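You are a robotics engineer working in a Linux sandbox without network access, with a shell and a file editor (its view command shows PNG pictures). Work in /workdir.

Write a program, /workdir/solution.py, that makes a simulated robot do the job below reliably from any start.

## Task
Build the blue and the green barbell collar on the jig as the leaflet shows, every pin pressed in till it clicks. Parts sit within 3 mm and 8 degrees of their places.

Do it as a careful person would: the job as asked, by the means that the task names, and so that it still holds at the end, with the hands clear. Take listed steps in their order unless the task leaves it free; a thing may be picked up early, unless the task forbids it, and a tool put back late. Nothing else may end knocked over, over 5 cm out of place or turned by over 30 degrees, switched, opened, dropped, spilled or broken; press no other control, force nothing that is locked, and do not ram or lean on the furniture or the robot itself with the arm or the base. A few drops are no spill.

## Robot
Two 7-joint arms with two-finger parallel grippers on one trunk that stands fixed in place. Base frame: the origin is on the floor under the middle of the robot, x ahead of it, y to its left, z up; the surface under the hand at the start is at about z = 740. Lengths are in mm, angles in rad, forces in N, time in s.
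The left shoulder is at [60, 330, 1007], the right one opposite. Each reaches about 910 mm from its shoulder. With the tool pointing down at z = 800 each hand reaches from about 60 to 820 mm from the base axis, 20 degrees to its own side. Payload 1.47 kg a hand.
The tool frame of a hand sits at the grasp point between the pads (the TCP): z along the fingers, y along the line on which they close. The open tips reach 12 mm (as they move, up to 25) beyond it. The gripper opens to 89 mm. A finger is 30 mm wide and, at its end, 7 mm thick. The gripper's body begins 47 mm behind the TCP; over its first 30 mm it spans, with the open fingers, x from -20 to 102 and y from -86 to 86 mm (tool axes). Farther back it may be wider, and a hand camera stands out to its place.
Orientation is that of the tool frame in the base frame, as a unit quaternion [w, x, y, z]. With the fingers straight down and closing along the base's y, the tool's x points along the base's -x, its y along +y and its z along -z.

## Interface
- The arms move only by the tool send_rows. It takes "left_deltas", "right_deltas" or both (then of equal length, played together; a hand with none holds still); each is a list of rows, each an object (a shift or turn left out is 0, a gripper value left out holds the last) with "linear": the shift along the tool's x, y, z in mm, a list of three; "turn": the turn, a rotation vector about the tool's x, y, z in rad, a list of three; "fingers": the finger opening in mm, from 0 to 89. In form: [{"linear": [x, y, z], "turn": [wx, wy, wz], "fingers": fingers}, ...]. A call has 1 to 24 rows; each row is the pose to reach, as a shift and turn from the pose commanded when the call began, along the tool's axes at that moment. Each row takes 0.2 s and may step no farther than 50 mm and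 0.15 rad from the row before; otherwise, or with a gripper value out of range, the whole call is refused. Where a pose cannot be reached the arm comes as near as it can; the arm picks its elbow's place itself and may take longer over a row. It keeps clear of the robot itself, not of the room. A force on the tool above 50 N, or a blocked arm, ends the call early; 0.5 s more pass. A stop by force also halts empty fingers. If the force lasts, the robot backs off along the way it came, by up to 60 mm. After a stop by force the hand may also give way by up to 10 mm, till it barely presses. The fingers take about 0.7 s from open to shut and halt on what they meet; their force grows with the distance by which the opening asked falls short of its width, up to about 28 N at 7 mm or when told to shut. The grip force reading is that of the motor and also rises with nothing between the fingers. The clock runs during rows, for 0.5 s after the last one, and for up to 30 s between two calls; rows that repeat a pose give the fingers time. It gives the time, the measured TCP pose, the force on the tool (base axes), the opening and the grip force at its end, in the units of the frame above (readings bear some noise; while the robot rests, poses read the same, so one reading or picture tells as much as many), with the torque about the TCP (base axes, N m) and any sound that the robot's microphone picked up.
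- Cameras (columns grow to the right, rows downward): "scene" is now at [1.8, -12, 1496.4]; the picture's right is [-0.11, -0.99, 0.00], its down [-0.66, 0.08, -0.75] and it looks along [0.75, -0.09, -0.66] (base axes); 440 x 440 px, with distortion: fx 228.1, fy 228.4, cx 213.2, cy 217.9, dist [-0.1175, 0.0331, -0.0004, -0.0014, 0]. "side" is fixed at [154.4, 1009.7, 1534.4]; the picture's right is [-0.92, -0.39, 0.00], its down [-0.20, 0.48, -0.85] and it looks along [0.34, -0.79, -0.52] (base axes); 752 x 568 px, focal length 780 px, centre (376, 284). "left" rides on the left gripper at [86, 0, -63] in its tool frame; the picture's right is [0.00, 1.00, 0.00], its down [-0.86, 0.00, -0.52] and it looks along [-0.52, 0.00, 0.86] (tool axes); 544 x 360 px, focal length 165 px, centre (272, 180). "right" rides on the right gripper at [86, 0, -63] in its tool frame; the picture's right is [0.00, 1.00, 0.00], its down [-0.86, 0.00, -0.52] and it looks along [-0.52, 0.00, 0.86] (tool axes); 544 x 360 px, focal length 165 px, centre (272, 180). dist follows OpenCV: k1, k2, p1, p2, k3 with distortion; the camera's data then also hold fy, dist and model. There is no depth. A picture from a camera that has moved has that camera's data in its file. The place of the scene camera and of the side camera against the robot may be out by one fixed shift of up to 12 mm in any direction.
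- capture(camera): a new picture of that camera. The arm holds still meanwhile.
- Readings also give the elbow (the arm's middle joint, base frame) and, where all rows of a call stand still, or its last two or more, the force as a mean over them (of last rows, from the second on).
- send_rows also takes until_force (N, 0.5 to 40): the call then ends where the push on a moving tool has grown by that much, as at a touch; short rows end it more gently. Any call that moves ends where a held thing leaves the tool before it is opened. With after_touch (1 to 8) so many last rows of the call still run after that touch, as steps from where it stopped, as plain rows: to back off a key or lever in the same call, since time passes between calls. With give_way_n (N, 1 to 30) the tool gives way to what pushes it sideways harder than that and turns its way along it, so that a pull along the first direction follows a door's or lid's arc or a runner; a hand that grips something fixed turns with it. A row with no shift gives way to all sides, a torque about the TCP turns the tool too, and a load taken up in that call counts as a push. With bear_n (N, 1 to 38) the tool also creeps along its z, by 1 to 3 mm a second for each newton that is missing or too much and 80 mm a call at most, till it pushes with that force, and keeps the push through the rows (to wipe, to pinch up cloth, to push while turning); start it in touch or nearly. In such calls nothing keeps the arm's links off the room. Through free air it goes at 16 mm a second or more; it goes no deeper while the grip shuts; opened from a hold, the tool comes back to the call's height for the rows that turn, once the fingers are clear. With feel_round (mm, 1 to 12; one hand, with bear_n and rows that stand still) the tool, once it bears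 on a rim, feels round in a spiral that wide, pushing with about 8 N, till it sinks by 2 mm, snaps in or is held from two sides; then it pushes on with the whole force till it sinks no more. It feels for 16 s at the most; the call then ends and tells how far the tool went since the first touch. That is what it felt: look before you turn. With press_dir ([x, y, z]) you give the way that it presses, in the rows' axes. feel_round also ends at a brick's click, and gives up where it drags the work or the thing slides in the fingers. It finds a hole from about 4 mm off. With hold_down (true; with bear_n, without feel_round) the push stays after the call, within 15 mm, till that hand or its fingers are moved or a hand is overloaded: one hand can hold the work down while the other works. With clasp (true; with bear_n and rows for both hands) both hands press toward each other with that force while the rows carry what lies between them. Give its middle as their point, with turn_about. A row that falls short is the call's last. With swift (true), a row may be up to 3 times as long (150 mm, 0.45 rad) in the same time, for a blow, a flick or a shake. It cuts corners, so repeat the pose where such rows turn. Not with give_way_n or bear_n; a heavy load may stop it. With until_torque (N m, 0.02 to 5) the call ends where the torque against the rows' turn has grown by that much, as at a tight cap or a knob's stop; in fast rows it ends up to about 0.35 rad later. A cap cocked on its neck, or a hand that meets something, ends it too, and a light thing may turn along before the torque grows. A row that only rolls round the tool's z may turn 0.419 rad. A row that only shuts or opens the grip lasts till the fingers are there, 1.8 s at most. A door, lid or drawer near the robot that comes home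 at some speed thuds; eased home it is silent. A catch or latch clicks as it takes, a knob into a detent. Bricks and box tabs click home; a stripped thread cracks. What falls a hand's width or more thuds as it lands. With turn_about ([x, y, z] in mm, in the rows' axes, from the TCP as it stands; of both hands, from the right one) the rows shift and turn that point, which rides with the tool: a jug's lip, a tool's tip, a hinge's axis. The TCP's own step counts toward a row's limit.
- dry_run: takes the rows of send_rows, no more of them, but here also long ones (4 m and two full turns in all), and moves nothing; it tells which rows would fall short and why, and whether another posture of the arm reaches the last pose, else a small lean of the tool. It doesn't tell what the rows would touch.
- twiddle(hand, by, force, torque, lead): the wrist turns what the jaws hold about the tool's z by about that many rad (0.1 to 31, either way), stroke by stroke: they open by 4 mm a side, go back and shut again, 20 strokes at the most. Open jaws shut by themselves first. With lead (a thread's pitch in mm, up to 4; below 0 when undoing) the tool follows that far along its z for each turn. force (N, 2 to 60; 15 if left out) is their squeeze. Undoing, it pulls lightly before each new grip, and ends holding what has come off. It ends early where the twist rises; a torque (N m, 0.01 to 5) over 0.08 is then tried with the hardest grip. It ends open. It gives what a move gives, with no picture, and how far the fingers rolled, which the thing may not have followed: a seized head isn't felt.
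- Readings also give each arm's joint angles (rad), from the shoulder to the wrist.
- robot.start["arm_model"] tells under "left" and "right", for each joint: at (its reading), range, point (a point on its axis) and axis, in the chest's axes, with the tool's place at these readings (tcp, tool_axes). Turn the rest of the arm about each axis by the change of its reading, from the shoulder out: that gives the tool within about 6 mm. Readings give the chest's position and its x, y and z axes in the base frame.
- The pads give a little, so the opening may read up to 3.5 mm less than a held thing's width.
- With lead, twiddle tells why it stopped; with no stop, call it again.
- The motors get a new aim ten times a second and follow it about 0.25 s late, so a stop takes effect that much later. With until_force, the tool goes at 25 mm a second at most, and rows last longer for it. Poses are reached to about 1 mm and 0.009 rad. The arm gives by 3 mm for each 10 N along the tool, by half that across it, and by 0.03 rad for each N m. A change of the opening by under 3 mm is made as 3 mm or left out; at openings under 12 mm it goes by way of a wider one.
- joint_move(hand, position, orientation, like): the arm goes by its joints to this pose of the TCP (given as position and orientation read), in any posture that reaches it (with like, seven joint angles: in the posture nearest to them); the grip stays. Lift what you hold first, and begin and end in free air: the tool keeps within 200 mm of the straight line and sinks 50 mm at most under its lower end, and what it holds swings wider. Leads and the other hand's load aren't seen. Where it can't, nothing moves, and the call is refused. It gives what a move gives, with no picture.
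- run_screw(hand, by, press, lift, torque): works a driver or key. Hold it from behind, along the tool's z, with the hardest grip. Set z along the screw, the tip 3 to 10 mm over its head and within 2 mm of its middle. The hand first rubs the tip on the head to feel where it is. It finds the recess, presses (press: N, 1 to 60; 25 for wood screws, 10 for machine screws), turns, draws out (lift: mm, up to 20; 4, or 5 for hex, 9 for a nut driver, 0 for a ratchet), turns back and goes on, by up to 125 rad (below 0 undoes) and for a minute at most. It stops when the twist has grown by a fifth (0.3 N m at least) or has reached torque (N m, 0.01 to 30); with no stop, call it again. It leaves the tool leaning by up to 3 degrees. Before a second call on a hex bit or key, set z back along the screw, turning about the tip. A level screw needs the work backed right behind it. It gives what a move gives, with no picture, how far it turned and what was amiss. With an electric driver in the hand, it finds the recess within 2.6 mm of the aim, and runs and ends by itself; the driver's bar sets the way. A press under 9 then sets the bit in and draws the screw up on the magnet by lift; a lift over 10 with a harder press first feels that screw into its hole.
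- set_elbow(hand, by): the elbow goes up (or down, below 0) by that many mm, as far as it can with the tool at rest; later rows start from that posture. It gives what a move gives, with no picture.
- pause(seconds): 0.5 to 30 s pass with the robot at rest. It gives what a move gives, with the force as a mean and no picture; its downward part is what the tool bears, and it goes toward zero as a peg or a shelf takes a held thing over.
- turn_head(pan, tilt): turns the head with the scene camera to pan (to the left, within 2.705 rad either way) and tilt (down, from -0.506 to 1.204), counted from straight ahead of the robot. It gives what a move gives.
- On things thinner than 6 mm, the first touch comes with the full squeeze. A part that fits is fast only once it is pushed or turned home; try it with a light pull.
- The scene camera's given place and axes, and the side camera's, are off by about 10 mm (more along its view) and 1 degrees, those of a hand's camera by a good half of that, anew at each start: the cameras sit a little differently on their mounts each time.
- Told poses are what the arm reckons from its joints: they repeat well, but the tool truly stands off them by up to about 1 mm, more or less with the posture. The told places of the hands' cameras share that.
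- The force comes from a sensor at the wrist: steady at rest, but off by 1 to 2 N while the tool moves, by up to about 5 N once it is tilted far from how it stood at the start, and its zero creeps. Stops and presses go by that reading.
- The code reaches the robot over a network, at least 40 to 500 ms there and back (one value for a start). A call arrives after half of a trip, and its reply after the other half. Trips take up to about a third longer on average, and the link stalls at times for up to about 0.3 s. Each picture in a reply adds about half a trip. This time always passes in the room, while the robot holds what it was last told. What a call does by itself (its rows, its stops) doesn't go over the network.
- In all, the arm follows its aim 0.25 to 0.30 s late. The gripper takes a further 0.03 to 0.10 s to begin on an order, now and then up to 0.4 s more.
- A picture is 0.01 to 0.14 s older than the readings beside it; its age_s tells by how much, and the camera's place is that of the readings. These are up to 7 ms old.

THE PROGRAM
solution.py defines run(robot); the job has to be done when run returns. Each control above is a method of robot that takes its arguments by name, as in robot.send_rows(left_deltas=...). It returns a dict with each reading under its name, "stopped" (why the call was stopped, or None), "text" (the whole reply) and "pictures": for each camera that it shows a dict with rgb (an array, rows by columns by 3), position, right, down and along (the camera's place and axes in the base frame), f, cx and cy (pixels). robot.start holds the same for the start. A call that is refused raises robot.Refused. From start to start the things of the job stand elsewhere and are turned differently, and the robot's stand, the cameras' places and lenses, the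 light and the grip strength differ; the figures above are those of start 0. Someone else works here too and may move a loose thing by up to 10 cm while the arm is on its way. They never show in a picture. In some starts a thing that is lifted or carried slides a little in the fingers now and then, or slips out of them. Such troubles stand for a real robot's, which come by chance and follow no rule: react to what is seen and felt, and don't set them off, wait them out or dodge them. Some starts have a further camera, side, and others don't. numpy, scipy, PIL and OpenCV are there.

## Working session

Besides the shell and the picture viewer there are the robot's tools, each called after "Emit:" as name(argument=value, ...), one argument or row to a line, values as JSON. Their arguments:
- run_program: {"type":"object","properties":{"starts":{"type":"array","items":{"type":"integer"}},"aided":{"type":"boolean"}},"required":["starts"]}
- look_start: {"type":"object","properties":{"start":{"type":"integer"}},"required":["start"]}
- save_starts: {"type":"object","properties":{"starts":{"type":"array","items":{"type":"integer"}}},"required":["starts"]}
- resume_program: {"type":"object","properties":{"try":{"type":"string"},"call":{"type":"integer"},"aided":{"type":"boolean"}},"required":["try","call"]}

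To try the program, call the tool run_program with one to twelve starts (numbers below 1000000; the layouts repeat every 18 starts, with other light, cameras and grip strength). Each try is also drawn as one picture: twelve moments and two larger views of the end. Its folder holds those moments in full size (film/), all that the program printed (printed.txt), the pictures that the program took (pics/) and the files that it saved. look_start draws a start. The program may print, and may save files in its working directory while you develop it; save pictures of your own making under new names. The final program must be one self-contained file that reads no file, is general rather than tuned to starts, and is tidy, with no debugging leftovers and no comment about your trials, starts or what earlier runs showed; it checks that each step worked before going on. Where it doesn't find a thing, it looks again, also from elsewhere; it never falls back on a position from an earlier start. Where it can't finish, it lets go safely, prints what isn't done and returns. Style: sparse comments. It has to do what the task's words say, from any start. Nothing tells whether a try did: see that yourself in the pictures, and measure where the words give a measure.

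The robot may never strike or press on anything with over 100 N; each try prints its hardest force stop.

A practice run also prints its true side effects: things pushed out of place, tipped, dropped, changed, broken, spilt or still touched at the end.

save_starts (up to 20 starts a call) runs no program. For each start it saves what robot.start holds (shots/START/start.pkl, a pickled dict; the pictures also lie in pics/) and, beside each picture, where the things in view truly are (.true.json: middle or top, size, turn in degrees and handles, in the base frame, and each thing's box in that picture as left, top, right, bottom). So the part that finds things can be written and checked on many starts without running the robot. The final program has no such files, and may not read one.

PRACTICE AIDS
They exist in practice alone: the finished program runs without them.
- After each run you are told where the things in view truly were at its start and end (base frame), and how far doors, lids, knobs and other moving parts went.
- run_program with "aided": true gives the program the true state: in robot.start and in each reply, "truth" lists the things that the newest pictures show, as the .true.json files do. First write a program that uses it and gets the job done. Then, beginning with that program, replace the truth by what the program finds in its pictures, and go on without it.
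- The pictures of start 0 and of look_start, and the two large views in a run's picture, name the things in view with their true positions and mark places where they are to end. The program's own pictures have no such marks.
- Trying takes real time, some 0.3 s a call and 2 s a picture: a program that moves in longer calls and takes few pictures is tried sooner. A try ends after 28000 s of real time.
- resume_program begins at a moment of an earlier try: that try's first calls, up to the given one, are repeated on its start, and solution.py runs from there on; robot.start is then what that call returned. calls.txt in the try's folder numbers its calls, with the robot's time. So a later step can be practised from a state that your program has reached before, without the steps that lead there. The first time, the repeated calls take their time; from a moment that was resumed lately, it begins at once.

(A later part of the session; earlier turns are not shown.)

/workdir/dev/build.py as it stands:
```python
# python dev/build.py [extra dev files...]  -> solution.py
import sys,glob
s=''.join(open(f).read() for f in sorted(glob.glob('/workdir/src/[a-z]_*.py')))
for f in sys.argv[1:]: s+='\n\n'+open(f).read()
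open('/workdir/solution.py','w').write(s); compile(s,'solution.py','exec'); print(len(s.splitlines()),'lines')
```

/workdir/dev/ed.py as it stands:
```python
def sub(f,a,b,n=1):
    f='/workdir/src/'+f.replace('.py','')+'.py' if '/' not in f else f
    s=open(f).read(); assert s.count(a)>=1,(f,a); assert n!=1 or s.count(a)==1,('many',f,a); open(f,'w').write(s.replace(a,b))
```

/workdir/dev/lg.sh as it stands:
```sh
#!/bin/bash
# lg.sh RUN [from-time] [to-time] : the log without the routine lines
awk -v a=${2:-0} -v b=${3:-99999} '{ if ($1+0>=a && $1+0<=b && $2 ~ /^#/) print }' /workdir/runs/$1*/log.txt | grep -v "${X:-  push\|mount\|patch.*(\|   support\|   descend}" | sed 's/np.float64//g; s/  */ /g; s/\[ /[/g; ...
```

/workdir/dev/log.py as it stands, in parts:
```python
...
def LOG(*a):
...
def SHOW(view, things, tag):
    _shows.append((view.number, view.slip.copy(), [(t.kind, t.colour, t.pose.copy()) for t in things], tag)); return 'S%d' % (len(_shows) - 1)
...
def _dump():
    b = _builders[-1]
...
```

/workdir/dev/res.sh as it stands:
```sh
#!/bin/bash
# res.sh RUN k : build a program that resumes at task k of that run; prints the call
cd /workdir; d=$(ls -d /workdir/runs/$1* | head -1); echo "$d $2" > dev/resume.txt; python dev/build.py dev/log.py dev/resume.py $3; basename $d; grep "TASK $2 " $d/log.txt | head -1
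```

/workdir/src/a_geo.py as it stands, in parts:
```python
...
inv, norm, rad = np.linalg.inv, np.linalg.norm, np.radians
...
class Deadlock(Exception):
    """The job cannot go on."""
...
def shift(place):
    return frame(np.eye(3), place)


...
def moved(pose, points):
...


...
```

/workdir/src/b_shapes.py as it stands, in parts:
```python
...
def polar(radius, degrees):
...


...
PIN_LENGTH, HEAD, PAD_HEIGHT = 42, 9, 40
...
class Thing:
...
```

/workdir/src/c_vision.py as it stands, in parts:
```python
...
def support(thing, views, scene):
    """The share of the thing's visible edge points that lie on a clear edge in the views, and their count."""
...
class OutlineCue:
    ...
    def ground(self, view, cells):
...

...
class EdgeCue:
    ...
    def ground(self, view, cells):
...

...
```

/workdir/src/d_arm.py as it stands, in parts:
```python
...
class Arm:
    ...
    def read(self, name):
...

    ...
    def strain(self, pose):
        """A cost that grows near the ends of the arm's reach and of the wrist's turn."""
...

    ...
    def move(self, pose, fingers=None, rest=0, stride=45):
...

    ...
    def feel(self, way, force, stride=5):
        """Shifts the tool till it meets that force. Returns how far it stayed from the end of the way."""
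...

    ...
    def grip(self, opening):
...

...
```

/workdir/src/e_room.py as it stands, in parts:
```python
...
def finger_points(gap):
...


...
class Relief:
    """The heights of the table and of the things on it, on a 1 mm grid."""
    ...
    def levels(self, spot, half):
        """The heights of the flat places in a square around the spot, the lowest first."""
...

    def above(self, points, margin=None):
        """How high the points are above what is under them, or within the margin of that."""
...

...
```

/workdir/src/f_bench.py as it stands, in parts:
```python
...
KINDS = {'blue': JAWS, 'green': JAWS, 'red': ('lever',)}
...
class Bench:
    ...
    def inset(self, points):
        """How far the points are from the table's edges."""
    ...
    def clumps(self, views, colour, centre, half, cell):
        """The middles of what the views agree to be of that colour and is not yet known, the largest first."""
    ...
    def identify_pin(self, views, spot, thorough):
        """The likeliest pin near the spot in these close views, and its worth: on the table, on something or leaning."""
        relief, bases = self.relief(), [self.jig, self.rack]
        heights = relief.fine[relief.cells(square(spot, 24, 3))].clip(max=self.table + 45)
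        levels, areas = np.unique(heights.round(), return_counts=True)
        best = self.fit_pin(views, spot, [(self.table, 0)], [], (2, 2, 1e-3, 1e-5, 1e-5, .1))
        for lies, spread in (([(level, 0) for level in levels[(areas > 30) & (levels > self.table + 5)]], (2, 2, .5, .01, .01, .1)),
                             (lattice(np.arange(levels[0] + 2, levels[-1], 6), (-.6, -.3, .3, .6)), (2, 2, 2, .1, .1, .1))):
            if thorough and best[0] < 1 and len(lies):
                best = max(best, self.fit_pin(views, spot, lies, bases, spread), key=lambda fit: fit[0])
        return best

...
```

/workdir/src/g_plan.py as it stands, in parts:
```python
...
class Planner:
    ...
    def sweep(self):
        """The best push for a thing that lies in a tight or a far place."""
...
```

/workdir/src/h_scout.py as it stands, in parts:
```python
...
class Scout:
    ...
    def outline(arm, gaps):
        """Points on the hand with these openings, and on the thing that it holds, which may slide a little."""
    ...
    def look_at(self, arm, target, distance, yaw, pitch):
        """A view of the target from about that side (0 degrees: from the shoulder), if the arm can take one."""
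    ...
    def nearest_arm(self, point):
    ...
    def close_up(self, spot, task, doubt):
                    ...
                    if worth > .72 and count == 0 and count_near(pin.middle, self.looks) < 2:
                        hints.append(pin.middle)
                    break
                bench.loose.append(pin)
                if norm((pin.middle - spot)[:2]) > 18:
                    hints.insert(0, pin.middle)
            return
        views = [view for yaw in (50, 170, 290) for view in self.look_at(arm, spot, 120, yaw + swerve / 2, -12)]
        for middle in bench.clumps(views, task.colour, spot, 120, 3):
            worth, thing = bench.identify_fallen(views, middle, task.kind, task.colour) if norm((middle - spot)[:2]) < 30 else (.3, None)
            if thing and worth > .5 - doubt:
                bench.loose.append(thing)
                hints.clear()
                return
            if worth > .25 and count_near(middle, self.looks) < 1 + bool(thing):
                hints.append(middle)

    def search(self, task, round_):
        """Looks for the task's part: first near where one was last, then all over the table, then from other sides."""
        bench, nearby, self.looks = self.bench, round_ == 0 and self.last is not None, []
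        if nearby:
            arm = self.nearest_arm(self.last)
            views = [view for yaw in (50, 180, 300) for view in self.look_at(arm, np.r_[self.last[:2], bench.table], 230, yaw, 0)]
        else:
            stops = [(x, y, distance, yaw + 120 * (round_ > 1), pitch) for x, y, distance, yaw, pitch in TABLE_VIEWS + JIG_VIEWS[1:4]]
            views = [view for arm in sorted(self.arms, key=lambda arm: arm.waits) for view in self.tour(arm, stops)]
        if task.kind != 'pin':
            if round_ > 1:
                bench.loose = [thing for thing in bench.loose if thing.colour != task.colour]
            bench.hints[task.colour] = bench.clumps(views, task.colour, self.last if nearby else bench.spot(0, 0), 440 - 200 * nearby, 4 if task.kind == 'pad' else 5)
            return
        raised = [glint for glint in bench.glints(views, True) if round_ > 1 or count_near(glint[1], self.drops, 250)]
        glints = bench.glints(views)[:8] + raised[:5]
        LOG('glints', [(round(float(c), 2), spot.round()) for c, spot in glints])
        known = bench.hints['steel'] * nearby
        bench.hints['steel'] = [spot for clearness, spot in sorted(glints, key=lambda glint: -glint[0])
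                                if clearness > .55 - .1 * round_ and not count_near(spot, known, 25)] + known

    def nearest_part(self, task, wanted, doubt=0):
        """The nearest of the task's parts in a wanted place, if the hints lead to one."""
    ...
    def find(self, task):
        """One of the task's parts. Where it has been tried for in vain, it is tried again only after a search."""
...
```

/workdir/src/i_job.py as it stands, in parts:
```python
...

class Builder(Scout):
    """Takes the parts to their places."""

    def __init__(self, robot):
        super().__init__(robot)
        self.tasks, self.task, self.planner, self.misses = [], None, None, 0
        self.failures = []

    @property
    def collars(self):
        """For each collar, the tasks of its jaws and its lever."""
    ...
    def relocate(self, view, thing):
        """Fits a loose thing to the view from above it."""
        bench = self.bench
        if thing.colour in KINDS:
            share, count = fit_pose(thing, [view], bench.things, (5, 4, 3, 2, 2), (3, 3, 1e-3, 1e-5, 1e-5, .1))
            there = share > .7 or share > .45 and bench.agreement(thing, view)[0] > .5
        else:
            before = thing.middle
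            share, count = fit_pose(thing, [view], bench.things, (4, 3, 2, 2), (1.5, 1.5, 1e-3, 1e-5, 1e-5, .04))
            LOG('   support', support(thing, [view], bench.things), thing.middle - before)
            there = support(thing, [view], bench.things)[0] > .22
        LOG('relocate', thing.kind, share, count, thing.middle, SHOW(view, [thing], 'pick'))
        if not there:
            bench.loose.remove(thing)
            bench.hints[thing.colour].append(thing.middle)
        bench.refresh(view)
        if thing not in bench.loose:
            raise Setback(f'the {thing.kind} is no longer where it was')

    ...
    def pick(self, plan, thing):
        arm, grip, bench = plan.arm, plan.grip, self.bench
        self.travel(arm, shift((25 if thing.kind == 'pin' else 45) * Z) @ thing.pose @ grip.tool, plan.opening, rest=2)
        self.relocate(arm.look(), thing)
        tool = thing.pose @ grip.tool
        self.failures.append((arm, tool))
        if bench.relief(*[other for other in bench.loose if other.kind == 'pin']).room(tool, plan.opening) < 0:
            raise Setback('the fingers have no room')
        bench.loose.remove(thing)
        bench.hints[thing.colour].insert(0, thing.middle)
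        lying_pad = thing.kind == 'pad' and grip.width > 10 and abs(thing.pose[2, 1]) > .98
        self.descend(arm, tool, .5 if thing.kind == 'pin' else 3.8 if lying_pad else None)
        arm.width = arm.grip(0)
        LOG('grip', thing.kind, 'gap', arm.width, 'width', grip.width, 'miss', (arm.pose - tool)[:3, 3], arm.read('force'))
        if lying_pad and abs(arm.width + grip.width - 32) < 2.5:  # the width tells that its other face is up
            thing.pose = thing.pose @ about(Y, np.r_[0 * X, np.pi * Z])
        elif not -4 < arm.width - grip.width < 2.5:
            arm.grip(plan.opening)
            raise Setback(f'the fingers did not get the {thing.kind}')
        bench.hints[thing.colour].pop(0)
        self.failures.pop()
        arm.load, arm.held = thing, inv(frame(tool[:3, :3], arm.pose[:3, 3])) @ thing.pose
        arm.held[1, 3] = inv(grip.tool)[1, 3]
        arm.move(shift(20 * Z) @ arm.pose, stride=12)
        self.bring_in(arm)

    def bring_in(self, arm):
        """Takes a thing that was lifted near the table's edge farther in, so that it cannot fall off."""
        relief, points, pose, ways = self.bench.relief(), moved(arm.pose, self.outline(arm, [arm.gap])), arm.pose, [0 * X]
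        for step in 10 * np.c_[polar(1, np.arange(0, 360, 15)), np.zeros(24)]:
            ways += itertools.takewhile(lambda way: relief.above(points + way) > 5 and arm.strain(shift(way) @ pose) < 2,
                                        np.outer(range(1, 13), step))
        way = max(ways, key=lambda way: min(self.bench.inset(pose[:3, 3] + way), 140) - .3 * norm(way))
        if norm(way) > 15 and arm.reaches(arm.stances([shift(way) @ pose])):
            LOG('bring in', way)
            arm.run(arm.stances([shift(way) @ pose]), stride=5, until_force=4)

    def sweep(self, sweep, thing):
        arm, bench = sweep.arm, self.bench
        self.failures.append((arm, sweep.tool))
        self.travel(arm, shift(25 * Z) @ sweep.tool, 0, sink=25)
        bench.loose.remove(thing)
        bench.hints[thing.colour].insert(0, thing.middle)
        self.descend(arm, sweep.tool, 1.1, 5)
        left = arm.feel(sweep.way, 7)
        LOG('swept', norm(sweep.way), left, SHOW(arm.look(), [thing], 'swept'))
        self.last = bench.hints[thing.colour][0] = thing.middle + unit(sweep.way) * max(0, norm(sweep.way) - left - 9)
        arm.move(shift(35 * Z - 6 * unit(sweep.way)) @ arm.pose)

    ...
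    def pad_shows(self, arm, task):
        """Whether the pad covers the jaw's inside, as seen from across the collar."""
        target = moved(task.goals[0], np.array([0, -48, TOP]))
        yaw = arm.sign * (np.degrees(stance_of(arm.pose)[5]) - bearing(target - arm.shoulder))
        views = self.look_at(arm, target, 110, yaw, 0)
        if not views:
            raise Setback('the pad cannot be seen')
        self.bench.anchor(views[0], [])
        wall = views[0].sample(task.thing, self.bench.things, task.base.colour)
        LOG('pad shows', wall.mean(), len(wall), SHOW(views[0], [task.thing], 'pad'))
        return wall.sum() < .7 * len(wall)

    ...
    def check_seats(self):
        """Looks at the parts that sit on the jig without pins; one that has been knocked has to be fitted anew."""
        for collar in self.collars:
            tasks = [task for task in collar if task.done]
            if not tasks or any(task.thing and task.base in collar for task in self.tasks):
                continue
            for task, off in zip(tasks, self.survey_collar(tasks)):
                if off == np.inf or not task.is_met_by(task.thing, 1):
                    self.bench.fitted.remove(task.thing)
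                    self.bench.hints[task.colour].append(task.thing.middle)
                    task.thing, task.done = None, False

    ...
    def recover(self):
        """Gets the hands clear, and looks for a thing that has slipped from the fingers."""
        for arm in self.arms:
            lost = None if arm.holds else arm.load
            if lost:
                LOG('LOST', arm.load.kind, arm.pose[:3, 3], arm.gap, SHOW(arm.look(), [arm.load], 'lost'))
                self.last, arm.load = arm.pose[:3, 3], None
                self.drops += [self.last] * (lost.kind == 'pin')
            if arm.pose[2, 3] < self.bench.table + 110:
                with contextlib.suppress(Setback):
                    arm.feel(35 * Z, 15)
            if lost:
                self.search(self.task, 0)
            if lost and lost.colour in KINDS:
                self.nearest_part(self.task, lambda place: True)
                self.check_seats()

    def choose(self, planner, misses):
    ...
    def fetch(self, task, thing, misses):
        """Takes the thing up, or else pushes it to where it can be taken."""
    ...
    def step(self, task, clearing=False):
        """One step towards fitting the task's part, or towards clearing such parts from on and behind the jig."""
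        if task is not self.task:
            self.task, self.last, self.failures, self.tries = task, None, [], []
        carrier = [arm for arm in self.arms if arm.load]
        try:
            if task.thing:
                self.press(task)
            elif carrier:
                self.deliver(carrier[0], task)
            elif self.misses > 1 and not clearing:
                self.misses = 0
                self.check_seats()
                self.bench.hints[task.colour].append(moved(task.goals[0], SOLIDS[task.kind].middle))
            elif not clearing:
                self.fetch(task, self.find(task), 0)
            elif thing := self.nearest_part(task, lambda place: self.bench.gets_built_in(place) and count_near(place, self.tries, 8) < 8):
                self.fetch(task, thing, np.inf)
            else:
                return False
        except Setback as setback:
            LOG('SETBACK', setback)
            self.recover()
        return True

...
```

```bash
cd /workdir; X="  push\|mount\|   support\|worth\|inspect\|probe\|   >\|descend\|relocate\|base\|touch\|placed\|patch\|collar" W=420 dev/lg.sh 026_start26 1770 4140 | sed 's/\., /,/g; s/,744.\]))//g; s/(\[//g' | awk '{ if ($3=="pin" && $4 ~ /^\[/) {k=$4 $5; if (k!=p) print substr($0,1,90); p=k} else print substr($0,1,260) }' | grep -v "jaw gap\|lever gap\|deliver\|bring\|PLAN" | head -64
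```

```text
1788 #1050 pin [515.3 156.5 745.2] [(1.36), (1.03), (0.92)] [515.3 157.4 745.2] S80 1
1820 #1068 grip pin gap 11.6 width 11.8 miss [-0.4 -0. -1.] [0.8 -1.4 -2.3]
1891 #1114 pressed 0.67 1
1891 #1114 TASK 11 pin of the green lever real 1857 rss 353
1908 #1124 pin [612.7 -321.7 743.6] [(0.27), (0.2), (0.2)] [619.2 -314. 745.2] S84 1
1922 #1133 pin [602.7 -235.7 752.] [(-0.75), (0.09), (0.21)] [569. -260.9 745.2] S85 1
1942 #1142 pin [558.7 -125.7 752.] [(0.1), (-0.95), (0.11)] [524.7 -139.2 790.3] S88 2
1961 #1152 pin [724.7 -321.7 743.6] [(0.61), (0.55), (0.53)] [750.8 -313.1 745.2] S90 1
1982 #1162 pin [444.7 -251.7 743.6] [(0.7), (0.61), (0.07)] [420.7 -251.7 745.2] S92 1
2086 #1230 glints [(0.66, 613,-322, (0.64, 651,-16, (0.54, 359,8, (0.49, 723,-322, (0.49, 447,-252, (0.43, 691,60, (0.42, 691,-104, (0.42, 691,-292, (0.79, 507,-176,752.])), (0.75, 507,-38,752.])), (0.63, 605,-236,752.])), (0.56, 577,-228,752.])), (0.53, 559,-
2110 #1241 pin [506.7 -175.7 752.] [(0.21), (-0.12), (-0.65)] [491.3 -190. 745.2] S95 1
2130 #1250 pin [506.7 -37.7 752.] [(-0.58), (0.21), (-0.6)] [490.1 -70.5 745.2] S98 1
2151 #1260 pin [612.7 -321.7 743.6] [(0.25), (0.22), (0.22)] [619.5 -314.8 745.2] S100 1
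2166 #1269 pin [650.7 -15.7 743.6] [(0.69), (0.72), (0.71)] [654.7 -16.9 745.2] S101 1
2179 #1277 pin [604.7 -235.7 752.] [(0.13), (-0.74), (-0.37)] [625.7 -243.9 745.2] S104 1
2199 #1286 pin [654.7 -16.9 745.2] [(0.86), (0.77), (0.7)] [648.7 -10.6 745.2] S107 1
2228 #1300 grip pin gap 11.9 width 11.8 miss [0.5 0.1 0.6] [-0.5 1. -1.8]
2233 #1304 INJECT pin of the green lever 0.42 [-144.5 17.9 84.9]
2236 #1306 SETBACK injected
2236 #1307 LOST pin [592.9 41.6 834.6] 0.0 S112
2257 #1320 glints [(0.6, 551,56, (0.54, 613,-322, (0.48, 691,-36, (0.43, 691,-64, (0.42, 691,-106, (0.41, 315,-142, (0.41, 691,-8, (0.39, 533,78, (0.59, 507,-176,752.])), (0.59, 505,-46,752.])), (0.57, 623,-210,752.])), (0.56, 623,-16,752.])), (0.54, 613,-84,7
2275 #1329 pin [550.7 56.3 743.6] [(1.24), (1.2), (0.8)] [547.1 62.7 745.2] S113 1
2307 #1345 grip pin gap 5.9 width 5.7 miss [0.1 0.2 -0.6] [-0.3 1.4 -0.3]
2318 #1352 put down [-0.3 0.1 -0.2] [1. 0. 0.1] S115
2335 #1364 pin [515.2 116.5 745.2] [(1.26), (1.07), (0.82)] [514.9 117.2 745.2] S116 1
2368 #1381 grip pin gap 11.6 width 11.8 miss [0.4 -0.1 -1.1] [-0.5 0.5 -2.1]
2421 #1415 pressed 2.14 1
2421 #1415 TASK 12 pin of the green catch jaw real 2396 rss 353
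2439 #1425 pin [506.7 -175.7 752.] [(-0.68), (-0.16), (0.15)] [491.9 -187.5 745.2] S120 1
2459 #1434 pin [504.7 -45.7 752.] [(-0.5), (0.25), (0.25)] [489.3 -62.2 745.2] S123 1
2478 #1444 pin [622.7 -209.7 752.] [(-0.34), (0.06), (-0.21)] [646.2 -190.1 745.2] S126 1
2498 #1453 pin [622.7 -15.7 752.] [(0.33), (0.37), (0.37)] [617.9 -45.8 790.5] S129 2
2608 #1520 glints [(0.67, 613,-322, (0.51, 359,8, (0.49, 723,-322, (0.48, 445,-252, (0.44, 691,-292, (0.43, 691,64, (0.42, 691,-96, (0.42, 691,-22, (0.81, 507,-176,752.])), (0.74, 507,-38,752.])), (0.61, 605,-236,752.])), (0.56, 577,-228,752.])), (0.53, 555,-1
2630 #1531 pin [506.7 -175.7 752.] [(0.48), (0.35), (0.35)] [505.1 -186. 753.9] S131 2
2650 #1540 pin [506.7 -37.7 752.] [(0.49), (-1.05), (0.6)] [500.5 -36.4 753.5] S133 2
2670 #1550 pin [612.7 -321.7 743.6] [(0.24), (0.22), (0.13)] [617.5 -312.6 745.2] S135 1
2685 #1559 pin [604.7 -235.7 752.] [(-0.78), (-0.0), (0.24)] [587.8 -261.3 745.2] S136 1
2789 #1627 glints [(0.66, 613,-322, (0.55, 359,8, (0.52, 445,-252, (0.49, 723,-322, (0.43, 691,-104, (0.43, 689,74, (0.42, 691,-290, (0.42, 691,-32, (0.8, 507,-176,752.])), (0.74, 507,-38,752.])), (0.63, 603,-236,752.])), (0.55, 555,-128,752.])), (0.54, 575,-2
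2814 #1638 pin [506.7 -175.7 752.] [(0.4), (0.4), (0.47)] [505.1 -186.1 753.9] S139 2
2834 #1647 pin [506.7 -37.7 752.] [(0.51), (0.43), (0.6)] [500.6 -36.7 753.6] S141 2
2856 #1657 pin [612.7 -321.7 743.6] [(0.26), (0.28), (0.18)] [617.5 -312.6 745.2] S143 1
2870 #1666 pin [602.7 -235.7 752.] [(0.16), (-0.77), (-0.01)] [625.5 -244. 745.2] S144 1
2890 #1675 pin [554.7 -127.7 752.] [(0.45), (0.48), (-0.18)] [582.9 -93.1 770.9] S146 24
2910 #1684 pin [358.7 8.3 743.6] [(-0.3), (0.18), (0.38)] [360.1 8.5 745.2] S147 1
2930 #1694 pin [444.7 -251.7 743.6] [(0.69), (0.56), (-0.02)] [418.6 -251.5 745.2] S150 1
2947 #1704 pin [722.7 -321.7 743.6] [(0.57), (0.54), (0.35)] [748.9 -313.1 745.2] S153 1
3063 #1774 glints [(0.67, 611,-322, (0.57, 741,-314, (0.55, 449,-252, (0.55, 361,4, (0.41, 691,88, (0.41, 769,-318, (0.41, 457,-164, (0.4, 713,-320, (0.78, 507,-40,752.])), (0.73, 507,-176,752.])), (0.61, 547,-132,752.])), (0.55, 603,-230,752.])), (0.54, 605,-
3076 #1782 pin [506.7 -39.7 752.] [(0.07), (0.04), (-0.7)] [478.1 -40.7 745.2] S155 1
3102 #1794 pin [506.7 -175.7 752.] [(-0.05), (-0.08), (0.16)] [488. -141.3 745.2] S157 1
3123 #1803 pin [610.7 -321.7 743.6] [(0.31), (0.22), (0.16)] [619.2 -314.4 745.2] S160 1
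3138 #1812 pin [546.7 -131.7 752.] [(0.45), (-0.64), (0.3)] [546. -115.7 790.5] S161 2
3157 #1822 pin [740.7 -313.7 743.6] [(0.21), (0.51), (0.38)] [769.9 -321.5 745.2] S163 1
3176 #1831 pin [602.7 -229.7 752.] [(-0.98), (0.15), (0.15)] [594.4 -261.1 745.2] S166 1
3195 #1841 pin [448.7 -251.7 743.6] [(0.69), (0.6), (-0.04)] [429.7 -250.8 745.2] S169 1
3214 #1850 pin [360.7 4.3 743.6] [(0.19), (-0.05), (-0.05)] [361.8 6.9 745.2] S172 1
3233 #1859 pin [604.7 -85.7 752.] [(-0.49), (0.1), (-0.3)] [600.9 -78. 790.5] S175 2
3258 #1871 pin [690.7 88.3 743.6] [(0.31), (0.27), (0.0)] [681.2 71.6 745.2] S177 1
3285 #1883 pin [456.7 -163.7 743.6] [(-0.42), (0.47), (0.4)] [457.9 -161. 745.2] S179 1
3285 #1883 SKIP pin of the green catch jaw no part for it is in sight and in reach
3285 #1883 TASK 13 pin of the green lever jaw real 3307 rss 353
3390 #1951 glints [(0.67, 613,-322, (0.53, 359,8, (0.52, 723,-322, (0.49, 445,-252, (0.43, 691,-290, (0.42, 691,-106, (0.42, 689,82, (0.42, 691,54, (0.8, 507,-176,752.])), (0.74, 507,-38,752.])), (0.63, 605,-236,752.])), (0.55, 577,-228,752.])), (0.54, 555,-12
3413 #1962 pin [506.7 -175.7 752.] [(0.43), (0.41), (0.41)] [505.4 -172.1 753.9] S181 2
3433 #1971 pin [506.7 -37.7 752.] [(0.19), (-0.17), (0.19)] [489.9 -31.5 745.2] S183 1
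3453 #1981 pin [612.7 -321.7 743.6] [(0.28), (0.27), (0.27)] [619.6 -314.7 745.2] S186 1
```

```bash
cd /workdir; cat src/c_vision.py | sed -n 1,337p
```

```text
# ---------------------------------------------------------------- pictures

CAMERA = frame(np.array([(0, 1, 0), (-.85586, 0, -.51721), (-.51721, 0, .85586)]).T, (86.15, 0, -62.7))
FINGER_PROFILE = ([(-.6, 1), (8.5, 1), (8.5, -19), (-.6, -19)], [(-.6, -17), (15, -17), (19, -41), (-.6, -41)],
                  [(2, -38), (22, -36), (40, -58), (42, -75), (2, -55)])
RAY = np.r_[0:10:.7, 10:130:1.6]


def fingertip(gap):
    """How far the fingertips reach beyond the TCP."""
    return np.sqrt(55 ** 2 - (35.465 - (89 - gap) / 2) ** 2) - 29.84


def square(centre, half, cell):
    """A level grid of points, with rows along x and columns along y."""
    steps = np.arange(-int(half / cell), int(half / cell) + 1) * cell
    return centre + lattice(steps, steps, [0]).reshape(len(steps), -1, 3)


def indices(pixels):
    return tuple(np.int32(np.round(pixels[:, ::-1])).T)


class View:
    """A picture from a hand camera. 'slip' corrects the place that the arm reckoned."""

    def __init__(self, arm, picture, gap):
        left, _, right = np.linalg.svd(np.array([picture[axis] for axis in ('right', 'down', 'along')]).T)
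        self.told = frame(left @ right, picture['position']) @ inv(CAMERA)
        self.arm, self.gap, self.slip = arm, gap, np.zeros(3)
        self.focal, self.centre = picture['f'], np.array([picture['cx'], picture['cy']]) - .5
        self.image = cv2.GaussianBlur(np.float32(picture['rgb']), (0, 0), .6)
        self.size = np.array(self.image.shape[1::-1])
        self.maps, self.masked = {}, (None, None)

    @property
    def tool(self):
        return shift(self.slip + self.arm.offset) @ self.told

    @property
    def camera(self):
        return self.tool @ self.arm.mount

    def pixels(self, points):
        return self.centre + self.focal * points[..., :2] / np.maximum(points[..., 2:], 1)

    def project(self, points):
        return self.pixels(moved(inv(self.camera), points))

    def shows(self, pixels, border=2):
        return ((pixels > border) & (pixels < self.size - 1 - border)).all(-1)

    def ray_to(self, pixel, level):
        """The point at that height which the pixel shows."""
        camera = self.camera
        ray = camera[:3, :3] @ np.r_[pixel - self.centre, self.focal]
        return camera[:3, 3] + ray * (level - camera[2, 3]) / min(ray[2], -1)

    def sees(self, points, hidden=None):
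        """The share of the points that lie in the picture, and neither behind the gripper nor in the hidden part."""
        pixels = self.project(points)
        free = self.gripper_mask() == 0 if hidden is None else (self.gripper_mask() | hidden) == 0
        return free[indices(pixels[self.shows(pixels)])].sum() / len(points)

    def stamp(self, clouds):
        mask = np.zeros(self.image.shape[:2], np.uint8)
        for pixels in map(self.project, clouds):
            mask[indices(pixels[self.shows(pixels, -.4)])] = 1
        return mask

    def cover(self, things, margin):
        """The pixels that the things take up."""
        mask = self.stamp(moved(thing.pose, thing.solid.skin) for thing in things)
        return cv2.dilate(cv2.morphologyEx(mask, cv2.MORPH_CLOSE, round_kernel(3)), round_kernel(margin))

    def clutter(self, things, bases, margin):
        """The pixels that the things take up, but of the bases among them only those on their edges."""
        edges = self.stamp(moved(base.pose, self.trace(base, [], 0)[0]) for base in bases)
        return self.cover([thing for thing in things if thing not in bases], margin) | cv2.dilate(edges, round_kernel(2))

    def taken(self, things):
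        """The pixels that show the gripper or, by their place and colour, one of the things."""
        mask = self.gripper_mask() > 0
        for colour in {thing.colour for thing in things} - {'grey'}:
            place = self.cover([thing for thing in things if thing.colour == colour], 2) > 0
            mask |= place & (colour in ('motley', 'steel') or self.material(colour) > .3)
        return mask

    def gripper_mask(self):
        if self.masked[0] is self.arm.mount:
            return self.masked[1]
        mask, tip, half = np.zeros(self.image.shape[:2], np.uint8), fingertip(self.gap), self.gap / 2
        blocks = [lattice((-38, 39), (-55, 55), (-53, -75))]
        for side in (-1, 1):
            links = [[(half + y, tip + z) for y, z in outline] for outline in FINGER_PROFILE]
            links.append([(half + 2, tip - 42), (half + 40, tip - 58), (48, -88), (10, -76)])
            blocks += [np.array([(x, side * y, z) for x in (-wide, wide) for y, z in link])
                       for link, wide in zip(links, (17, 17, 20, 21))]
        for block in blocks:
            outline = self.pixels(moved(inv(self.arm.mount), block)).clip(-3000, 3000)
            cv2.fillConvexPoly(mask, cv2.convexHull(np.int32(np.round(outline))), 1)
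        self.masked = self.arm.mount, mask
        return mask

    def in_sight(self, points, things, border):
        """The indices of the points that neither the gripper nor the things hide."""
        eye, pixels = self.camera[:3, 3], self.project(points)
        keep = np.nonzero(self.shows(pixels, border))[0]
        keep = keep[(self.gripper_mask()[indices(pixels[keep])] == 0) | (moved(inv(self.tool), points[keep])[:, 0] > 18)]
        for thing in dict.fromkeys(things):
            start, towards = points[keep], unit(eye - points[keep])
            along = np.sum((thing.middle - start) * towards, 1).clip(0, RAY[-1])
            near = norm(start + towards * along[:, None] - thing.middle, axis=1) < thing.solid.radius
            rays = start[near, None] + towards[near, None] * RAY[:, None]
            near[near] = thing.solid.holds(moved(inv(thing.pose), rays)).any(1)
            keep = keep[~near]
        return keep

    def trace(self, thing, others, border):
        """The thing's edge points (in its own frame) that the camera can see, their pixels and the normals there."""
        points, runs, clear = thing.solid.edges_from(moved(inv(thing.pose), self.camera[:3, 3]))
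        keep = self.in_sight(moved(thing.pose, clear), [thing] + others, border)
        pixels, ahead = (self.project(moved(thing.pose, points[keep] + step * runs[keep])) for step in (0, .1))
        return points[keep], pixels, unit(ahead - pixels)[:, ::-1] * (1, -1)

    def sample(self, thing, others, colour):
        """How much each pixel in which the thing should show looks like that material."""
        points = moved(thing.pose, thing.solid.skin[::2])
        points = points + 1.5 * unit(self.camera[:3, 3] - points)
        pixels = self.project(points[self.in_sight(points, [thing] + others, 2)])
        return self.material(colour)[indices(np.unique(np.round(pixels), axis=0))]

    def find_steps(self, pixels, normals, reach):
        """How far along each normal the picture has an edge, and a weight for its contrast."""
        way = np.arange(-reach - 1, reach + 1.01, .5)
        line = pixels[:, None] + normals[:, None] * way[:, None]
        aside = .7 * normals[:, None, ::-1] * (1, -1)
        profile = sum(cv2.remap(self.image, np.float32(line + s * aside), None, cv2.INTER_CUBIC) for s in (-1, 1)) / 2
        slope = norm(profile[:, 2:] - profile[:, :-2], axis=2)
        before, here, after, way = slope[:, :-2], slope[:, 1:-1], slope[:, 2:], way[2:-2]
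        score = np.where((here > before) & (here >= after), here ** .6 * np.exp(-(way / reach) ** 2), 0)
        best = np.arange(len(score)), score.argmax(1)
        before, here, after = before[best], here[best], after[best]
        offset = way[best[1]] + .25 * (before - after) / np.minimum(before - 2 * here + after, -1e-6)
        found = (score[best] > 0) & (here > 2)
        return np.where(found, offset, reach), np.where(found, np.minimum(here / 12, 1), 0)

    def material(self, colour):
        """For each pixel, from 0 to 1, how much it looks like that material."""
        if not self.maps:
            pixels = self.image[self.gripper_mask() == 0][::7]
            light = pixels.mean(1)
            grey = pixels[(np.ptp(pixels, axis=1) < .4 * light) & (light >= np.percentile(light, 60))]
            white = np.median(grey if len(grey) > 100 else pixels, 0) + 1
            red, green, blue = cv2.split(np.float32(self.image / white))

            def over(a, b, low, high):
                return (((a - b) / (a + b + .06) - low) / (high - low)).clip(0, 1)
            maps = {'blue': over(blue, red, .08, .17) * over(blue, green, .03, .08),
                    'green': over(green, red, .06, .13) * over(green, blue, .02, .06),
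                    'red': over(red, green, .09, .18) * over(blue - .25 * green, green - .25 * red, -.06, 0),
                    'wood': over(red, blue, .08, .18) * over(green, blue, .02, .07) * over(green, red, -.3, -.22)}
            plain, bright = 1 - sum(maps.values()).clip(0, 1), np.maximum(np.maximum(red, green), blue)
            maps['black'], maps['grey'] = plain * over(1, bright, .23, .31), plain * (bright < .7)
            light = np.uint8(self.image.mean(2).clip(0, 255))
            level = np.float32(cv2.medianBlur(light, 27))
            maps['steel'] = plain * (cv2.GaussianBlur(abs(light - level), (0, 0), 1) / (level + 30) / .06 - .4).clip(0, 1)
            self.maps = {name: np.uint8(255 * like) for name, like in maps.items()}
        return self.maps[colour] / np.float32(255)

    def stands_out(self, base):
        """For each pixel on the grey base, how clearly it is darker than the base is thereabouts; elsewhere 1."""
        light, on = self.image.mean(2), self.cover([base], 1) > 0
        bare, speckle = on & (self.material('grey') > .5) & (self.gripper_mask() == 0), np.indices(on.shape).sum(0) % 2 * 255
        level = cv2.medianBlur(np.uint8(np.where(bare, light, speckle)), 81)
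        return np.where(on, ((.95 - light / (level + .5)) / .13).clip(0, 1), 1)

    def resample(self, image, cells):
        """What an image shows at a grid of points, and which of them show."""
        pixels = np.float32(self.project(cells).clip(-9, 9999))
        known = cv2.remap(1 - self.gripper_mask(), pixels, None, cv2.INTER_NEAREST)
        return cv2.remap(image, pixels, None, cv2.INTER_LINEAR), known


def adjust(put, spread, pairs, scene, reaches):
    """Fits the numbers that put() applies, with their expected spread, so that each (view, thing) pair's
    edges lie on the picture's. Returns the share of edge points that agree, and their count."""
    numbers, prior = np.zeros(len(spread)), np.array(spread, float) ** -2
    share = count = 0
    for reach in reaches:
        put(numbers)
        found = []
        for view, thing in pairs:
            points, pixels, normals = view.trace(thing, scene, reach + 3)
            if len(points) > 3:
                found.append((view, thing, points, pixels, normals) + view.find_steps(pixels, normals, reach))
        if not found:
            return 0, 0
        offsets, weights = (np.concatenate([item[k] for item in found]) for k in (5, 6))
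        slopes = np.zeros((len(offsets), len(numbers)))
        for k, probe in enumerate(np.eye(len(numbers)) * 1e-4):
            put(numbers + probe)
            slopes[:, k] = np.concatenate([np.sum((view.project(moved(thing.pose, points)) - pixels) * normals, 1)
                                           for view, thing, points, pixels, normals, _, _ in found]) / 1e-4
        step = 0 * numbers
        for width in np.array([3, 3, 2, 1, 1, 1]) * max(.3, .15 * reach):
            weighted = slopes.T * weights / (1 + ((offsets - slopes @ step) / width) ** 2)
            step = np.linalg.solve(weighted @ slopes + np.diag(prior), weighted @ offsets - prior * numbers)
        numbers += step
        share, count = np.mean((abs(offsets - slopes @ step) < .7) & (weights > 0)), len(offsets)
    put(numbers)
    return share, count


def fit_pose(thing, views, scene, reaches, spread):
    """Moves the thing onto its edges in the views, by shifts and turns that have this spread."""
    start, middle = thing.pose, thing.middle

    def put(motion):
        thing.pose = about(middle, motion) @ start
    return adjust(put, spread, [(view, thing) for view in views], scene, reaches)


def support(thing, views, scene):
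    """The share of the thing's visible edge points that lie on a clear edge in the views, and their count."""
    hits = [np.zeros(0)]
    for view in views:
        points, pixels, normals = view.trace(thing, scene, 5)
        if len(points):
            offsets, weights = view.find_steps(pixels, normals, 2)
            hits.append(weights * (abs(offsets) < .8))
    hits = np.concatenate(hits)
    return hits.sum() / max(len(hits), 20), len(hits)


def grain(pin, views):
    """Near 1 where the pictures are as even along the pin's shank as turned steel is."""
    strip, change = lattice(np.arange(-26, -2.9, .5), np.arange(-3.5, 3.6, .5)).reshape(-1, 15, 2), np.zeros(2)
    for view in views:
        axes = np.array([pin.pose[:3, 2], unit(np.cross(pin.pose[:3, 2], view.camera[:3, 3] - pin.middle))])
        light, _ = view.resample(np.log(view.image.mean(2) + 10), pin.pose[:3, 3] + strip @ axes)
        change += [np.mean(np.diff(light, axis=axis) ** 2) for axis in (0, 1)]
    return (change[1] - change[0]) / (change.sum() + 1e-9)


def cast(eye, points, spot, cell):
    """Where the rays from the eye through the points meet the spot's level, in cells from the spot."""
    hits = eye + (points - eye) * ((eye[2] - spot[2]) / np.maximum(eye[2] - points[:, 2], 20))[:, None]
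    return (hits - spot)[:, :2] / cell


def scatter(cells, values, size):
    grid = np.zeros((2 * size + 1, 2 * size + 1) + values.shape[1:], np.float32)
    keep = (abs(cells) < size).all(1)
    np.add.at(grid, tuple(np.int32(np.round(cells[keep] + size)).T), values[keep])
    return grid


def doubled(vectors):
    """Directions with their angle doubled, so that opposite ones agree."""
    x, y = np.moveaxis(unit(vectors), -1, 0)
    return np.stack([x * x - y * y, 2 * x * y], -1)


class OutlineCue:
    """Matches a shape's outline with the patches of one material, heeding nothing of the other things."""

    def __init__(self, colour, views, others):
        self.images = {view: np.float32((2 * view.material(colour) - 1) * ~view.taken(others)) for view in views}

    def ground(self, view, cells):
        return view.resample(self.images[view], cells)[0]

    def stencil(self, eye, solid, pose, spot, cell, limit):
        cells = cast(eye, moved(pose, solid.skin), spot, cell)
        size = min(limit, int(abs(cells).max()) + 5)
        inside = np.zeros((2 * size + 1, 2 * size + 1), np.uint8)
        inside[tuple(np.int32(np.round(cells.clip(-size, size) + size)).T)] = 1
        inside = cv2.morphologyEx(inside, cv2.MORPH_CLOSE, round_kernel(1))
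        around = cv2.dilate(inside, round_kernel(3)) - inside
        return np.float32(inside / inside.sum() - around / max(around.sum(), 1)) / 5


class EdgeCue:
    """Matches the directions of a shape's edges with those in the picture."""

    def slopes(self, view, cells):
        light, known = view.resample(np.log(view.image.mean(2) + 10), cells)
        return np.dstack([cv2.Sobel(light, -1, 0, 1), cv2.Sobel(light, -1, 1, 0)]) / 8, known

    def ground(self, view, cells):
        slope, known = self.slopes(view, cells)
        weight = np.tanh(norm(slope, axis=2) / .03) ** 2 * cv2.erode(known, round_kernel(2))
        return cv2.GaussianBlur(np.float32(doubled(slope) * weight[..., None]), (0, 0), .7)

    def stencil(self, eye, solid, pose, spot, cell, limit):
        points, runs, _ = solid.edges_from(moved(inv(pose), eye))
        cells = cast(eye, moved(pose, points), spot, cell)
        ways = cast(eye, moved(pose, points + .1 * runs), spot, cell) - cells
        return scatter(cells, -doubled(ways) / len(cells), min(limit, int(abs(cells).max()) + 2))


class DetailCue(EdgeCue):
    """Matches the edges of a small thing, heeding neither soft shadows nor the edges of the other things."""

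    def __init__(self, views, others, bases):
        self.free = {view: 1 - view.clutter(others, bases, 0) for view in views}

    def slopes(self, view, cells):
        slope, known = super().slopes(view, cells)
        known &= view.resample(self.free[view], cells)[0]
        return slope - cv2.GaussianBlur(slope * known[..., None], (0, 0), 3), known

    def ground(self, view, cells):
        directions = super().ground(view, cells)
        return directions - cv2.GaussianBlur(directions, (0, 0), 7)


def match(views, cues, solid, stances, centre, leeway, cell=2.0):
    """Slides the solid in each stance over the ground near the centre: (score, pose), the best first."""
    results, grounds, pairs = [], {}, list(itertools.product(views, cues))
    slack, limit = int(leeway / cell), int(2 * solid.radius / cell) + 6
    for stance in stances:
        middle = moved(stance, solid.middle)
        spot = np.r_[centre[:2], round(middle[2])]
        if spot[2] not in grounds:
            grounds[spot[2]] = [cue.ground(view, square(spot, (slack + limit + .5) * cell, cell)) for view, cue in pairs]
        pose, scores = shift((spot - middle) * (1, 1, 0)) @ stance, 0
        for (view, cue), ground in zip(pairs, grounds[spot[2]]):
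            stencil = cue.stencil(view.camera[:3, 3], solid, pose, spot, cell, limit)
            window = slice(limit - len(stencil) // 2, 2 * slack + limit + len(stencil) // 2 + 1)
            scores = scores + cv2.matchTemplate(ground[window, window], stencil, cv2.TM_CCORR) / len(views)
        best = np.array(np.unravel_index(scores.argmax(), scores.shape))
        results.append((float(scores.max()), shift(np.r_[(best - slack) * cell, 0]) @ pose))
    return sorted(results, key=lambda result: -result[0])
```

```bash
cd /workdir; cat dev/ed.py dev/lib.py dev/show.py; df -h /workdir | tail -1; cp -r src bak/src_026
```

```text
def sub(f,a,b,n=1):
    f='/workdir/src/'+f.replace('.py','')+'.py' if '/' not in f else f
    s=open(f).read(); assert s.count(a)>=1,(f,a); assert n!=1 or s.count(a)==1,('many',f,a); open(f,'w').write(s.replace(a,b))
# offline access to the program's parts
import sys,pickle,glob,time,os
sys.path.insert(0,'/workdir/dev')
from rect import sheet,en
for _f in sorted(glob.glob('/workdir/src/[a-z]_*.py')): exec(compile(open(_f).read(),_f,'exec'))
np.set_printoptions(suppress=True,linewidth=200,precision=2)
class FakeRobot:
    def __init__(s,start): s.start=start
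def start_of(n): return pickle.load(open(f'/workdir/shots/{n}/start.pkl','rb'))
def truth_of(n):
    import json
    out={}
    for f in glob.glob(f'/workdir/shots/{n}/pics/*.true.json'):
        for t in json.load(open(f))['things']: out[(t['name'],tuple(t['centre']))]=t
    return list(out.values())
def overlay(v,things,k=3,crop=None,mask=False,scene=None,at=None):
    im=cv2.resize(en(v.image),None,fx=k,fy=k,interpolation=cv2.INTER_CUBIC); al=[]
    if mask:
        for c in cv2.findContours(cv2.resize(v.gripper_mask(),None,fx=k,fy=k,interpolation=cv2.INTER_NEAREST),cv2.RETR_LIST,cv2.CHAIN_APPROX_NONE)[0]: cv2.polylines(im,[c],True,(0,255,255),1)
    for t in things:
        P,uv,n=v.trace(t,things if scene is None else scene,2)
        if len(P)==0: continue
        d,w=v.find_steps(uv,n,2)
        for p,dd,ww in zip(uv,d,w):
            a=(p+.5)*k-.5; al.append(a)
            cv2.circle(im,tuple(np.round(a*8).astype(int)),7,(255,255,0) if ww>0 and abs(dd)<.7 else (255,0,0),-1,cv2.LINE_AA,3)
    if crop:
        c=(np.mean(al,0) if at is None and al else v.project(np.array(at if at is not None else things[0].middle,float))*k).astype(int); x=int(np.clip(c[0]-crop//2,0,im.shape[1]-crop)); y=int(np.clip(c[1]-crop//2,0,im.shape[0]-crop)); im=im[y:y+crop,x:x+crop]
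    return im
def load_cal(n):
    d,m,J,R=pickle.load(open('/workdir/dev/cal.pkl','rb'))[n]
    st,shots=pickle.load(open(d+'/shots.pkl','rb')); L=Link(FakeRobot(st)); arms={h:Arm(L,h) for h in ('left','right')}
    for h in arms: arms[h].mount=m[h]
    V=[]
    for tag,h,pic,gap in shots: v=View(arms[h],pic,gap); v.tag=tag; V.append(v)
    jig=Thing('jig','',J); rack=Thing('rack','wood',R)
    for h in arms:
        W=[v for v in V if v.arm.side==h]
        def put(x):
            for v in W: v.slip=x.copy()
        adjust(put,[2,2,2],[(v,t) for v in W if v.tag=='cal' for t in (jig,rack)],[jig,rack],(4,2))
    V0=[View(arms[h],st['pictures'][h],89) for h in arms]
    return st,arms,V,V0,jig,rack
def plane(v,T,x0,x1,y0,y1,s):
    g=lattice(np.arange(y1,y0,-1/s),np.arange(x0,x1,1/s),[0])[:,[1,0,2]]; n=len(np.arange(y1,y0,-1/s))
    return en(cv2.remap(v.image,np.float32(v.project(moved(T,g))).reshape(n,-1,2),None,cv2.INTER_CUBIC))

def LOG(*a): print(*[round(float(x),2) if isinstance(x,(float,np.floating)) else x for x in a])
OFF={'hinge jaw':(0,25.5),'catch jaw':(-23.7,-12.7),'lever jaw':(23.7,-12.7),'lever':(-18,-36),'pin':(0,0)}
def bench_of(n):
    if n in (0,):
        st,shots,out=pickle.load(open(f'/workdir/runs/008_start{n}/shots.pkl','rb')); L=Link(FakeRobot(st)); arms={h:Arm(L,h) for h in ('left','right')}
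        V=[View(arms[h],p,g) for h,p,g in shots]
        for h in arms:
            arms[h].mount=out[h]['mount']; arms[h].offset=(out['left']['jig']-out[h]['jig'])[:3,3]
        b=Bench(out['left']['jig']); b.rack.pose=out['left']['rack']; return b,V
    st,arms,V,V0,jig,rack=load_cal(n); b=Bench(jig.pose); b.rack.pose=rack.pose
    return b,V0+V

def full_bench(n):
    b,V=bench_of(n); lp,ps=pickle.load(open('/workdir/dev/parts.pkl','rb'))[n]
    b.leaflet=Thing('leaflet','',lp); b.loose=[Thing(*p) for p in ps]+[Thing('pad','black',b.rack.pose@shift(((k-2.5)*PITCH,-.6,0))) for k in range(6)]
    return b,V
def load_run(d):
    st,shots,out=pickle.load(open(d+'/shots.pkl','rb')); L=Link(FakeRobot(st)); arms={h:Arm(L,h) for h in ('left','right')}
    for h in arms: arms[h].mount,arms[h].offset=out['arms'][h]
    class Lazy(dict):
        def __missing__(s,k):
            r=shots[k]
            if isinstance(r,int): f=open(d+'/views.pkl','rb'); f.seek(r); r=pickle.load(f)
            h,p,g=r; s[k]=View(arms[h],p,g); return s[k]
    T=[Thing(*t) for t in out['things']]; b=Bench(T[0].pose); b.rack=T[1]; b.leaflet=T[2]; b.leaflet.colour='motley'; b.loose=T[3:]
    return b,Lazy(),out
# python dev/show.py RUNDIR sel [crop] ; sel = comma list of S numbers, ranges a-b or tags
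exec(open('/workdir/dev/lib.py').read())
d=glob.glob('/workdir/runs/'+sys.argv[1]+'*')[0]; b,V,out=load_run(d); S=out['shows']; crop=int(sys.argv[3]) if len(sys.argv)>3 else 400; zoom=float(sys.argv[4]) if len(sys.argv)>4 else 2; ks=[]
for w in sys.argv[2].split(','):
    ks+=[k for k,s in enumerate(S) if s[3]==w] if w.isalpha() else list(range(int(w.split('-')[0]),int(w.split('-')[-1])+1))
ims=[]
for k in ks:
    n,slip,T,tag=S[k]; v=V[n]; v.slip=slip; T=[Thing(*t) for t in T]
    im=overlay(v,T if not os.environ.get('BARE') else [],zoom,crop or None,at=T[0].middle).copy(); cv2.putText(im,'S%d %s %s'%(k,tag,T[0].kind),(3,14),0,.5,(255,0,255),1); ims.append(im)
sheet(ims,max(1,min(len(ims),1600//ims[0].shape[1])),'/workdir/v/a.png')
/dev/vda        252G  2.2G   79G   3% /
```

```bash
cd /workdir; cat > /tmp/e1.py <<'EOF'
exec(open('/workdir/dev/ed.py').read())
sub('i_job', """            there = support(thing, [view], bench.things)[0] > .22
""", """            share, count = support(thing, [view], bench.things)
            there = share > .22 or count < 20  # what is hidden from here is taken to be where it was last seen
""")
sub('i_job', """        arm.held[1, 3] = inv(grip.tool)[1, 3]
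        arm.move(shift(20 * Z) @ arm.pose, stride=12)
        self.bring_in(arm)

    def bring_in(self, arm):
        \"\"\"Takes a thing that was lifted near the table's edge farther in, so that it cannot fall off.\"\"\"
        relief, points, pose, ways = self.bench.relief(), moved(arm.pose, self.outline(arm, [arm.gap])), arm.pose, [0 * X]
        for step in 10 * np.c_[polar(1, np.arange(0, 360, 15)), np.zeros(24)]:
            ways += itertools.takewhile(lambda way: relief.above(points + way) > 5 and arm.strain(shift(way) @ pose) < 2,
                                        np.outer(range(1, 13), step))
        way = max(ways, key=lambda way: min(self.bench.inset(pose[:3, 3] + way), 140) - .3 * norm(way))
""", """        arm.held[1, 3] = inv(grip.tool)[1, 3]
        self.draw_out(arm)
        arm.move(shift(20 * Z) @ arm.pose, stride=12)
        self.bring_in(arm)

    def draw_out(self, arm):
        \"\"\"Pulls a gripped thing from under a lever or a jaw, which it would lift off the jig.\"\"\"
        relief, fingers = Relief(self.bench.ground(), self.bench.fitted), moved(arm.pose, finger_points(arm.gap)) + 2 * Z
        load, around = moved(arm.pose @ arm.held, arm.load.solid.skin), self.bench.relief()
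        if relief.above(load, 0) < -8:
            ways = level_ways(3, lambda way: around.above(fingers + way, 0) > 0)
            way = min(ways, key=lambda way: norm(way) + 99 * (relief.above(load + way, 2) < -8))
            LOG('draw out', way)
            if way.any():
                arm.feel(way, 4, 3)

    def bring_in(self, arm):
        \"\"\"Takes a thing that was lifted near the table's edge farther in, so that it cannot fall off.\"\"\"
        relief, points, pose = self.bench.relief(), moved(arm.pose, self.outline(arm, [arm.gap])), arm.pose
        ways = level_ways(10, lambda way: relief.above(points + way) > 5 and arm.strain(shift(way) @ pose) < 2)
        way = max(ways, key=lambda way: min(self.bench.inset(pose[:3, 3] + way), 140) - .3 * norm(way))
""")
sub('i_job', """

class Builder(Scout):""", """

def level_ways(stride, is_free):
    \"\"\"Straight level shifts of up to twelve strides in all directions, as far as each stride is free.\"\"\"
    steps = np.c_[polar(stride, np.arange(0, 360, 15)), np.zeros(24)]
    return [0 * X] + [way for step in steps for way in itertools.takewhile(is_free, np.outer(range(1, 13), step))]


class Builder(Scout):""")
sub('i_job', """        self.failures = []
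""", """        self.failures, self.shaken = [], False
""")
sub('i_job', """        self.failures.append((arm, sweep.tool))
""", """        self.failures.append((arm, sweep.tool))
        self.shaken = True
""")
sub('i_job', """        for collar in self.collars:
            tasks = [task for task in collar if task.done]
""", """        self.shaken = False
        for collar in self.collars:
            tasks = [task for task in collar if task.done]
""")
sub('i_job', """                self.last, arm.load = arm.pose[:3, 3], None
""", """                self.last, arm.load, self.shaken = arm.pose[:3, 3], None, True
""")
sub('i_job', """            if lost and lost.colour in KINDS:
                self.nearest_part(self.task, lambda place: True)
                self.check_seats()
""", """            if lost and lost.colour in KINDS:
                self.nearest_part(self.task, lambda place: True)
""")
sub('i_job', """            elif not clearing:
                self.fetch(task, self.find(task), 0)
""", """            elif self.shaken:
                self.check_seats()
            elif not clearing:
                self.fetch(task, self.find(task), 0)
""")
sub('i_job', """        except Setback as setback:
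            LOG('SETBACK', setback)
""", """        except (Setback, ValueError) as setback:  # a fit that finds nothing to go by ends in a ValueError
            LOG('SETBACK', setback, traceback.format_exc() * isinstance(setback, ValueError))
""")
sub('h_scout', """        for middle in bench.clumps(views, task.colour, spot, 120, 3):
""", """        for middle in bench.clumps(views, task.colour, spot, 120, 3) if views else ():
""")
sub('h_scout', """        if task.kind != 'pin':
            if round_ > 1:""", """        if not views:
            return
        if task.kind != 'pin':
            if round_ > 1:""")
sub('f_bench', """        for lies, spread in (([(level, 0) for level in levels[(areas > 30) & (levels > self.table + 5)]], (2, 2, .5, .01, .01, .1)),
""", """        for lies, spread in (([(level, 0) for level in levels[(areas > 30) & (levels > self.table + 5)]], (2, 2, .5, .01, .01, .1)),
                             ([(self.table + HEAD + .6, rad(-96))], (2, 2, 1e-3, 1e-5, 1e-5, 1e-5)),
""")
EOF
python /tmp/e1.py; cat > dev/peek.py <<'EOF'
_pk = Builder.step; _done = []
def _peek(self, task, clearing=False):
    if not _done and not clearing:
        _done.append(1)
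        for spot in ((612, -321, 744), (360, 7, 744)):
            spot = np.array(spot, float); arm = self.nearest_arm(spot)
            for yaw, pitch in ((60, 0), (170, 0), (290, 0), (60, -25), (170, -25), (290, -25), (60, 20), (170, 20)):
                for v in self.look_at(arm, spot, 100, yaw, pitch): LOG('PEEK', spot, yaw, pitch, v.number, SHOW(v, [Thing('pin', 'steel', shift(spot))], 'peek'))
        _dump(); raise Deadlock('peeked')
    return _pk(self, task, clearing)
Builder.step = _peek
EOF
dev/res.sh 026_start26 12 dev/peek.py; python dev/lint.py
```

```text
2473 lines
026_start26
2421 #1415 TASK 12 pin of the green catch jaw real 2396 rss 353
unused globals []
unknown attrs ['RUSAGE_SELF', 'Refused', '_replace', 'as_matrix', 'as_quat', 'as_rotvec', 'capture', 'dry_run', 'equations', 'flush', 'format_exc', 'from_matrix', 'from_quat', 'getrusage', 'loads', 'print', 'ru_maxrss', 'tell', 'time', 'vertices']
unused members []
unused local close_lever {'pose'}
long lines 35 lines 2473
```

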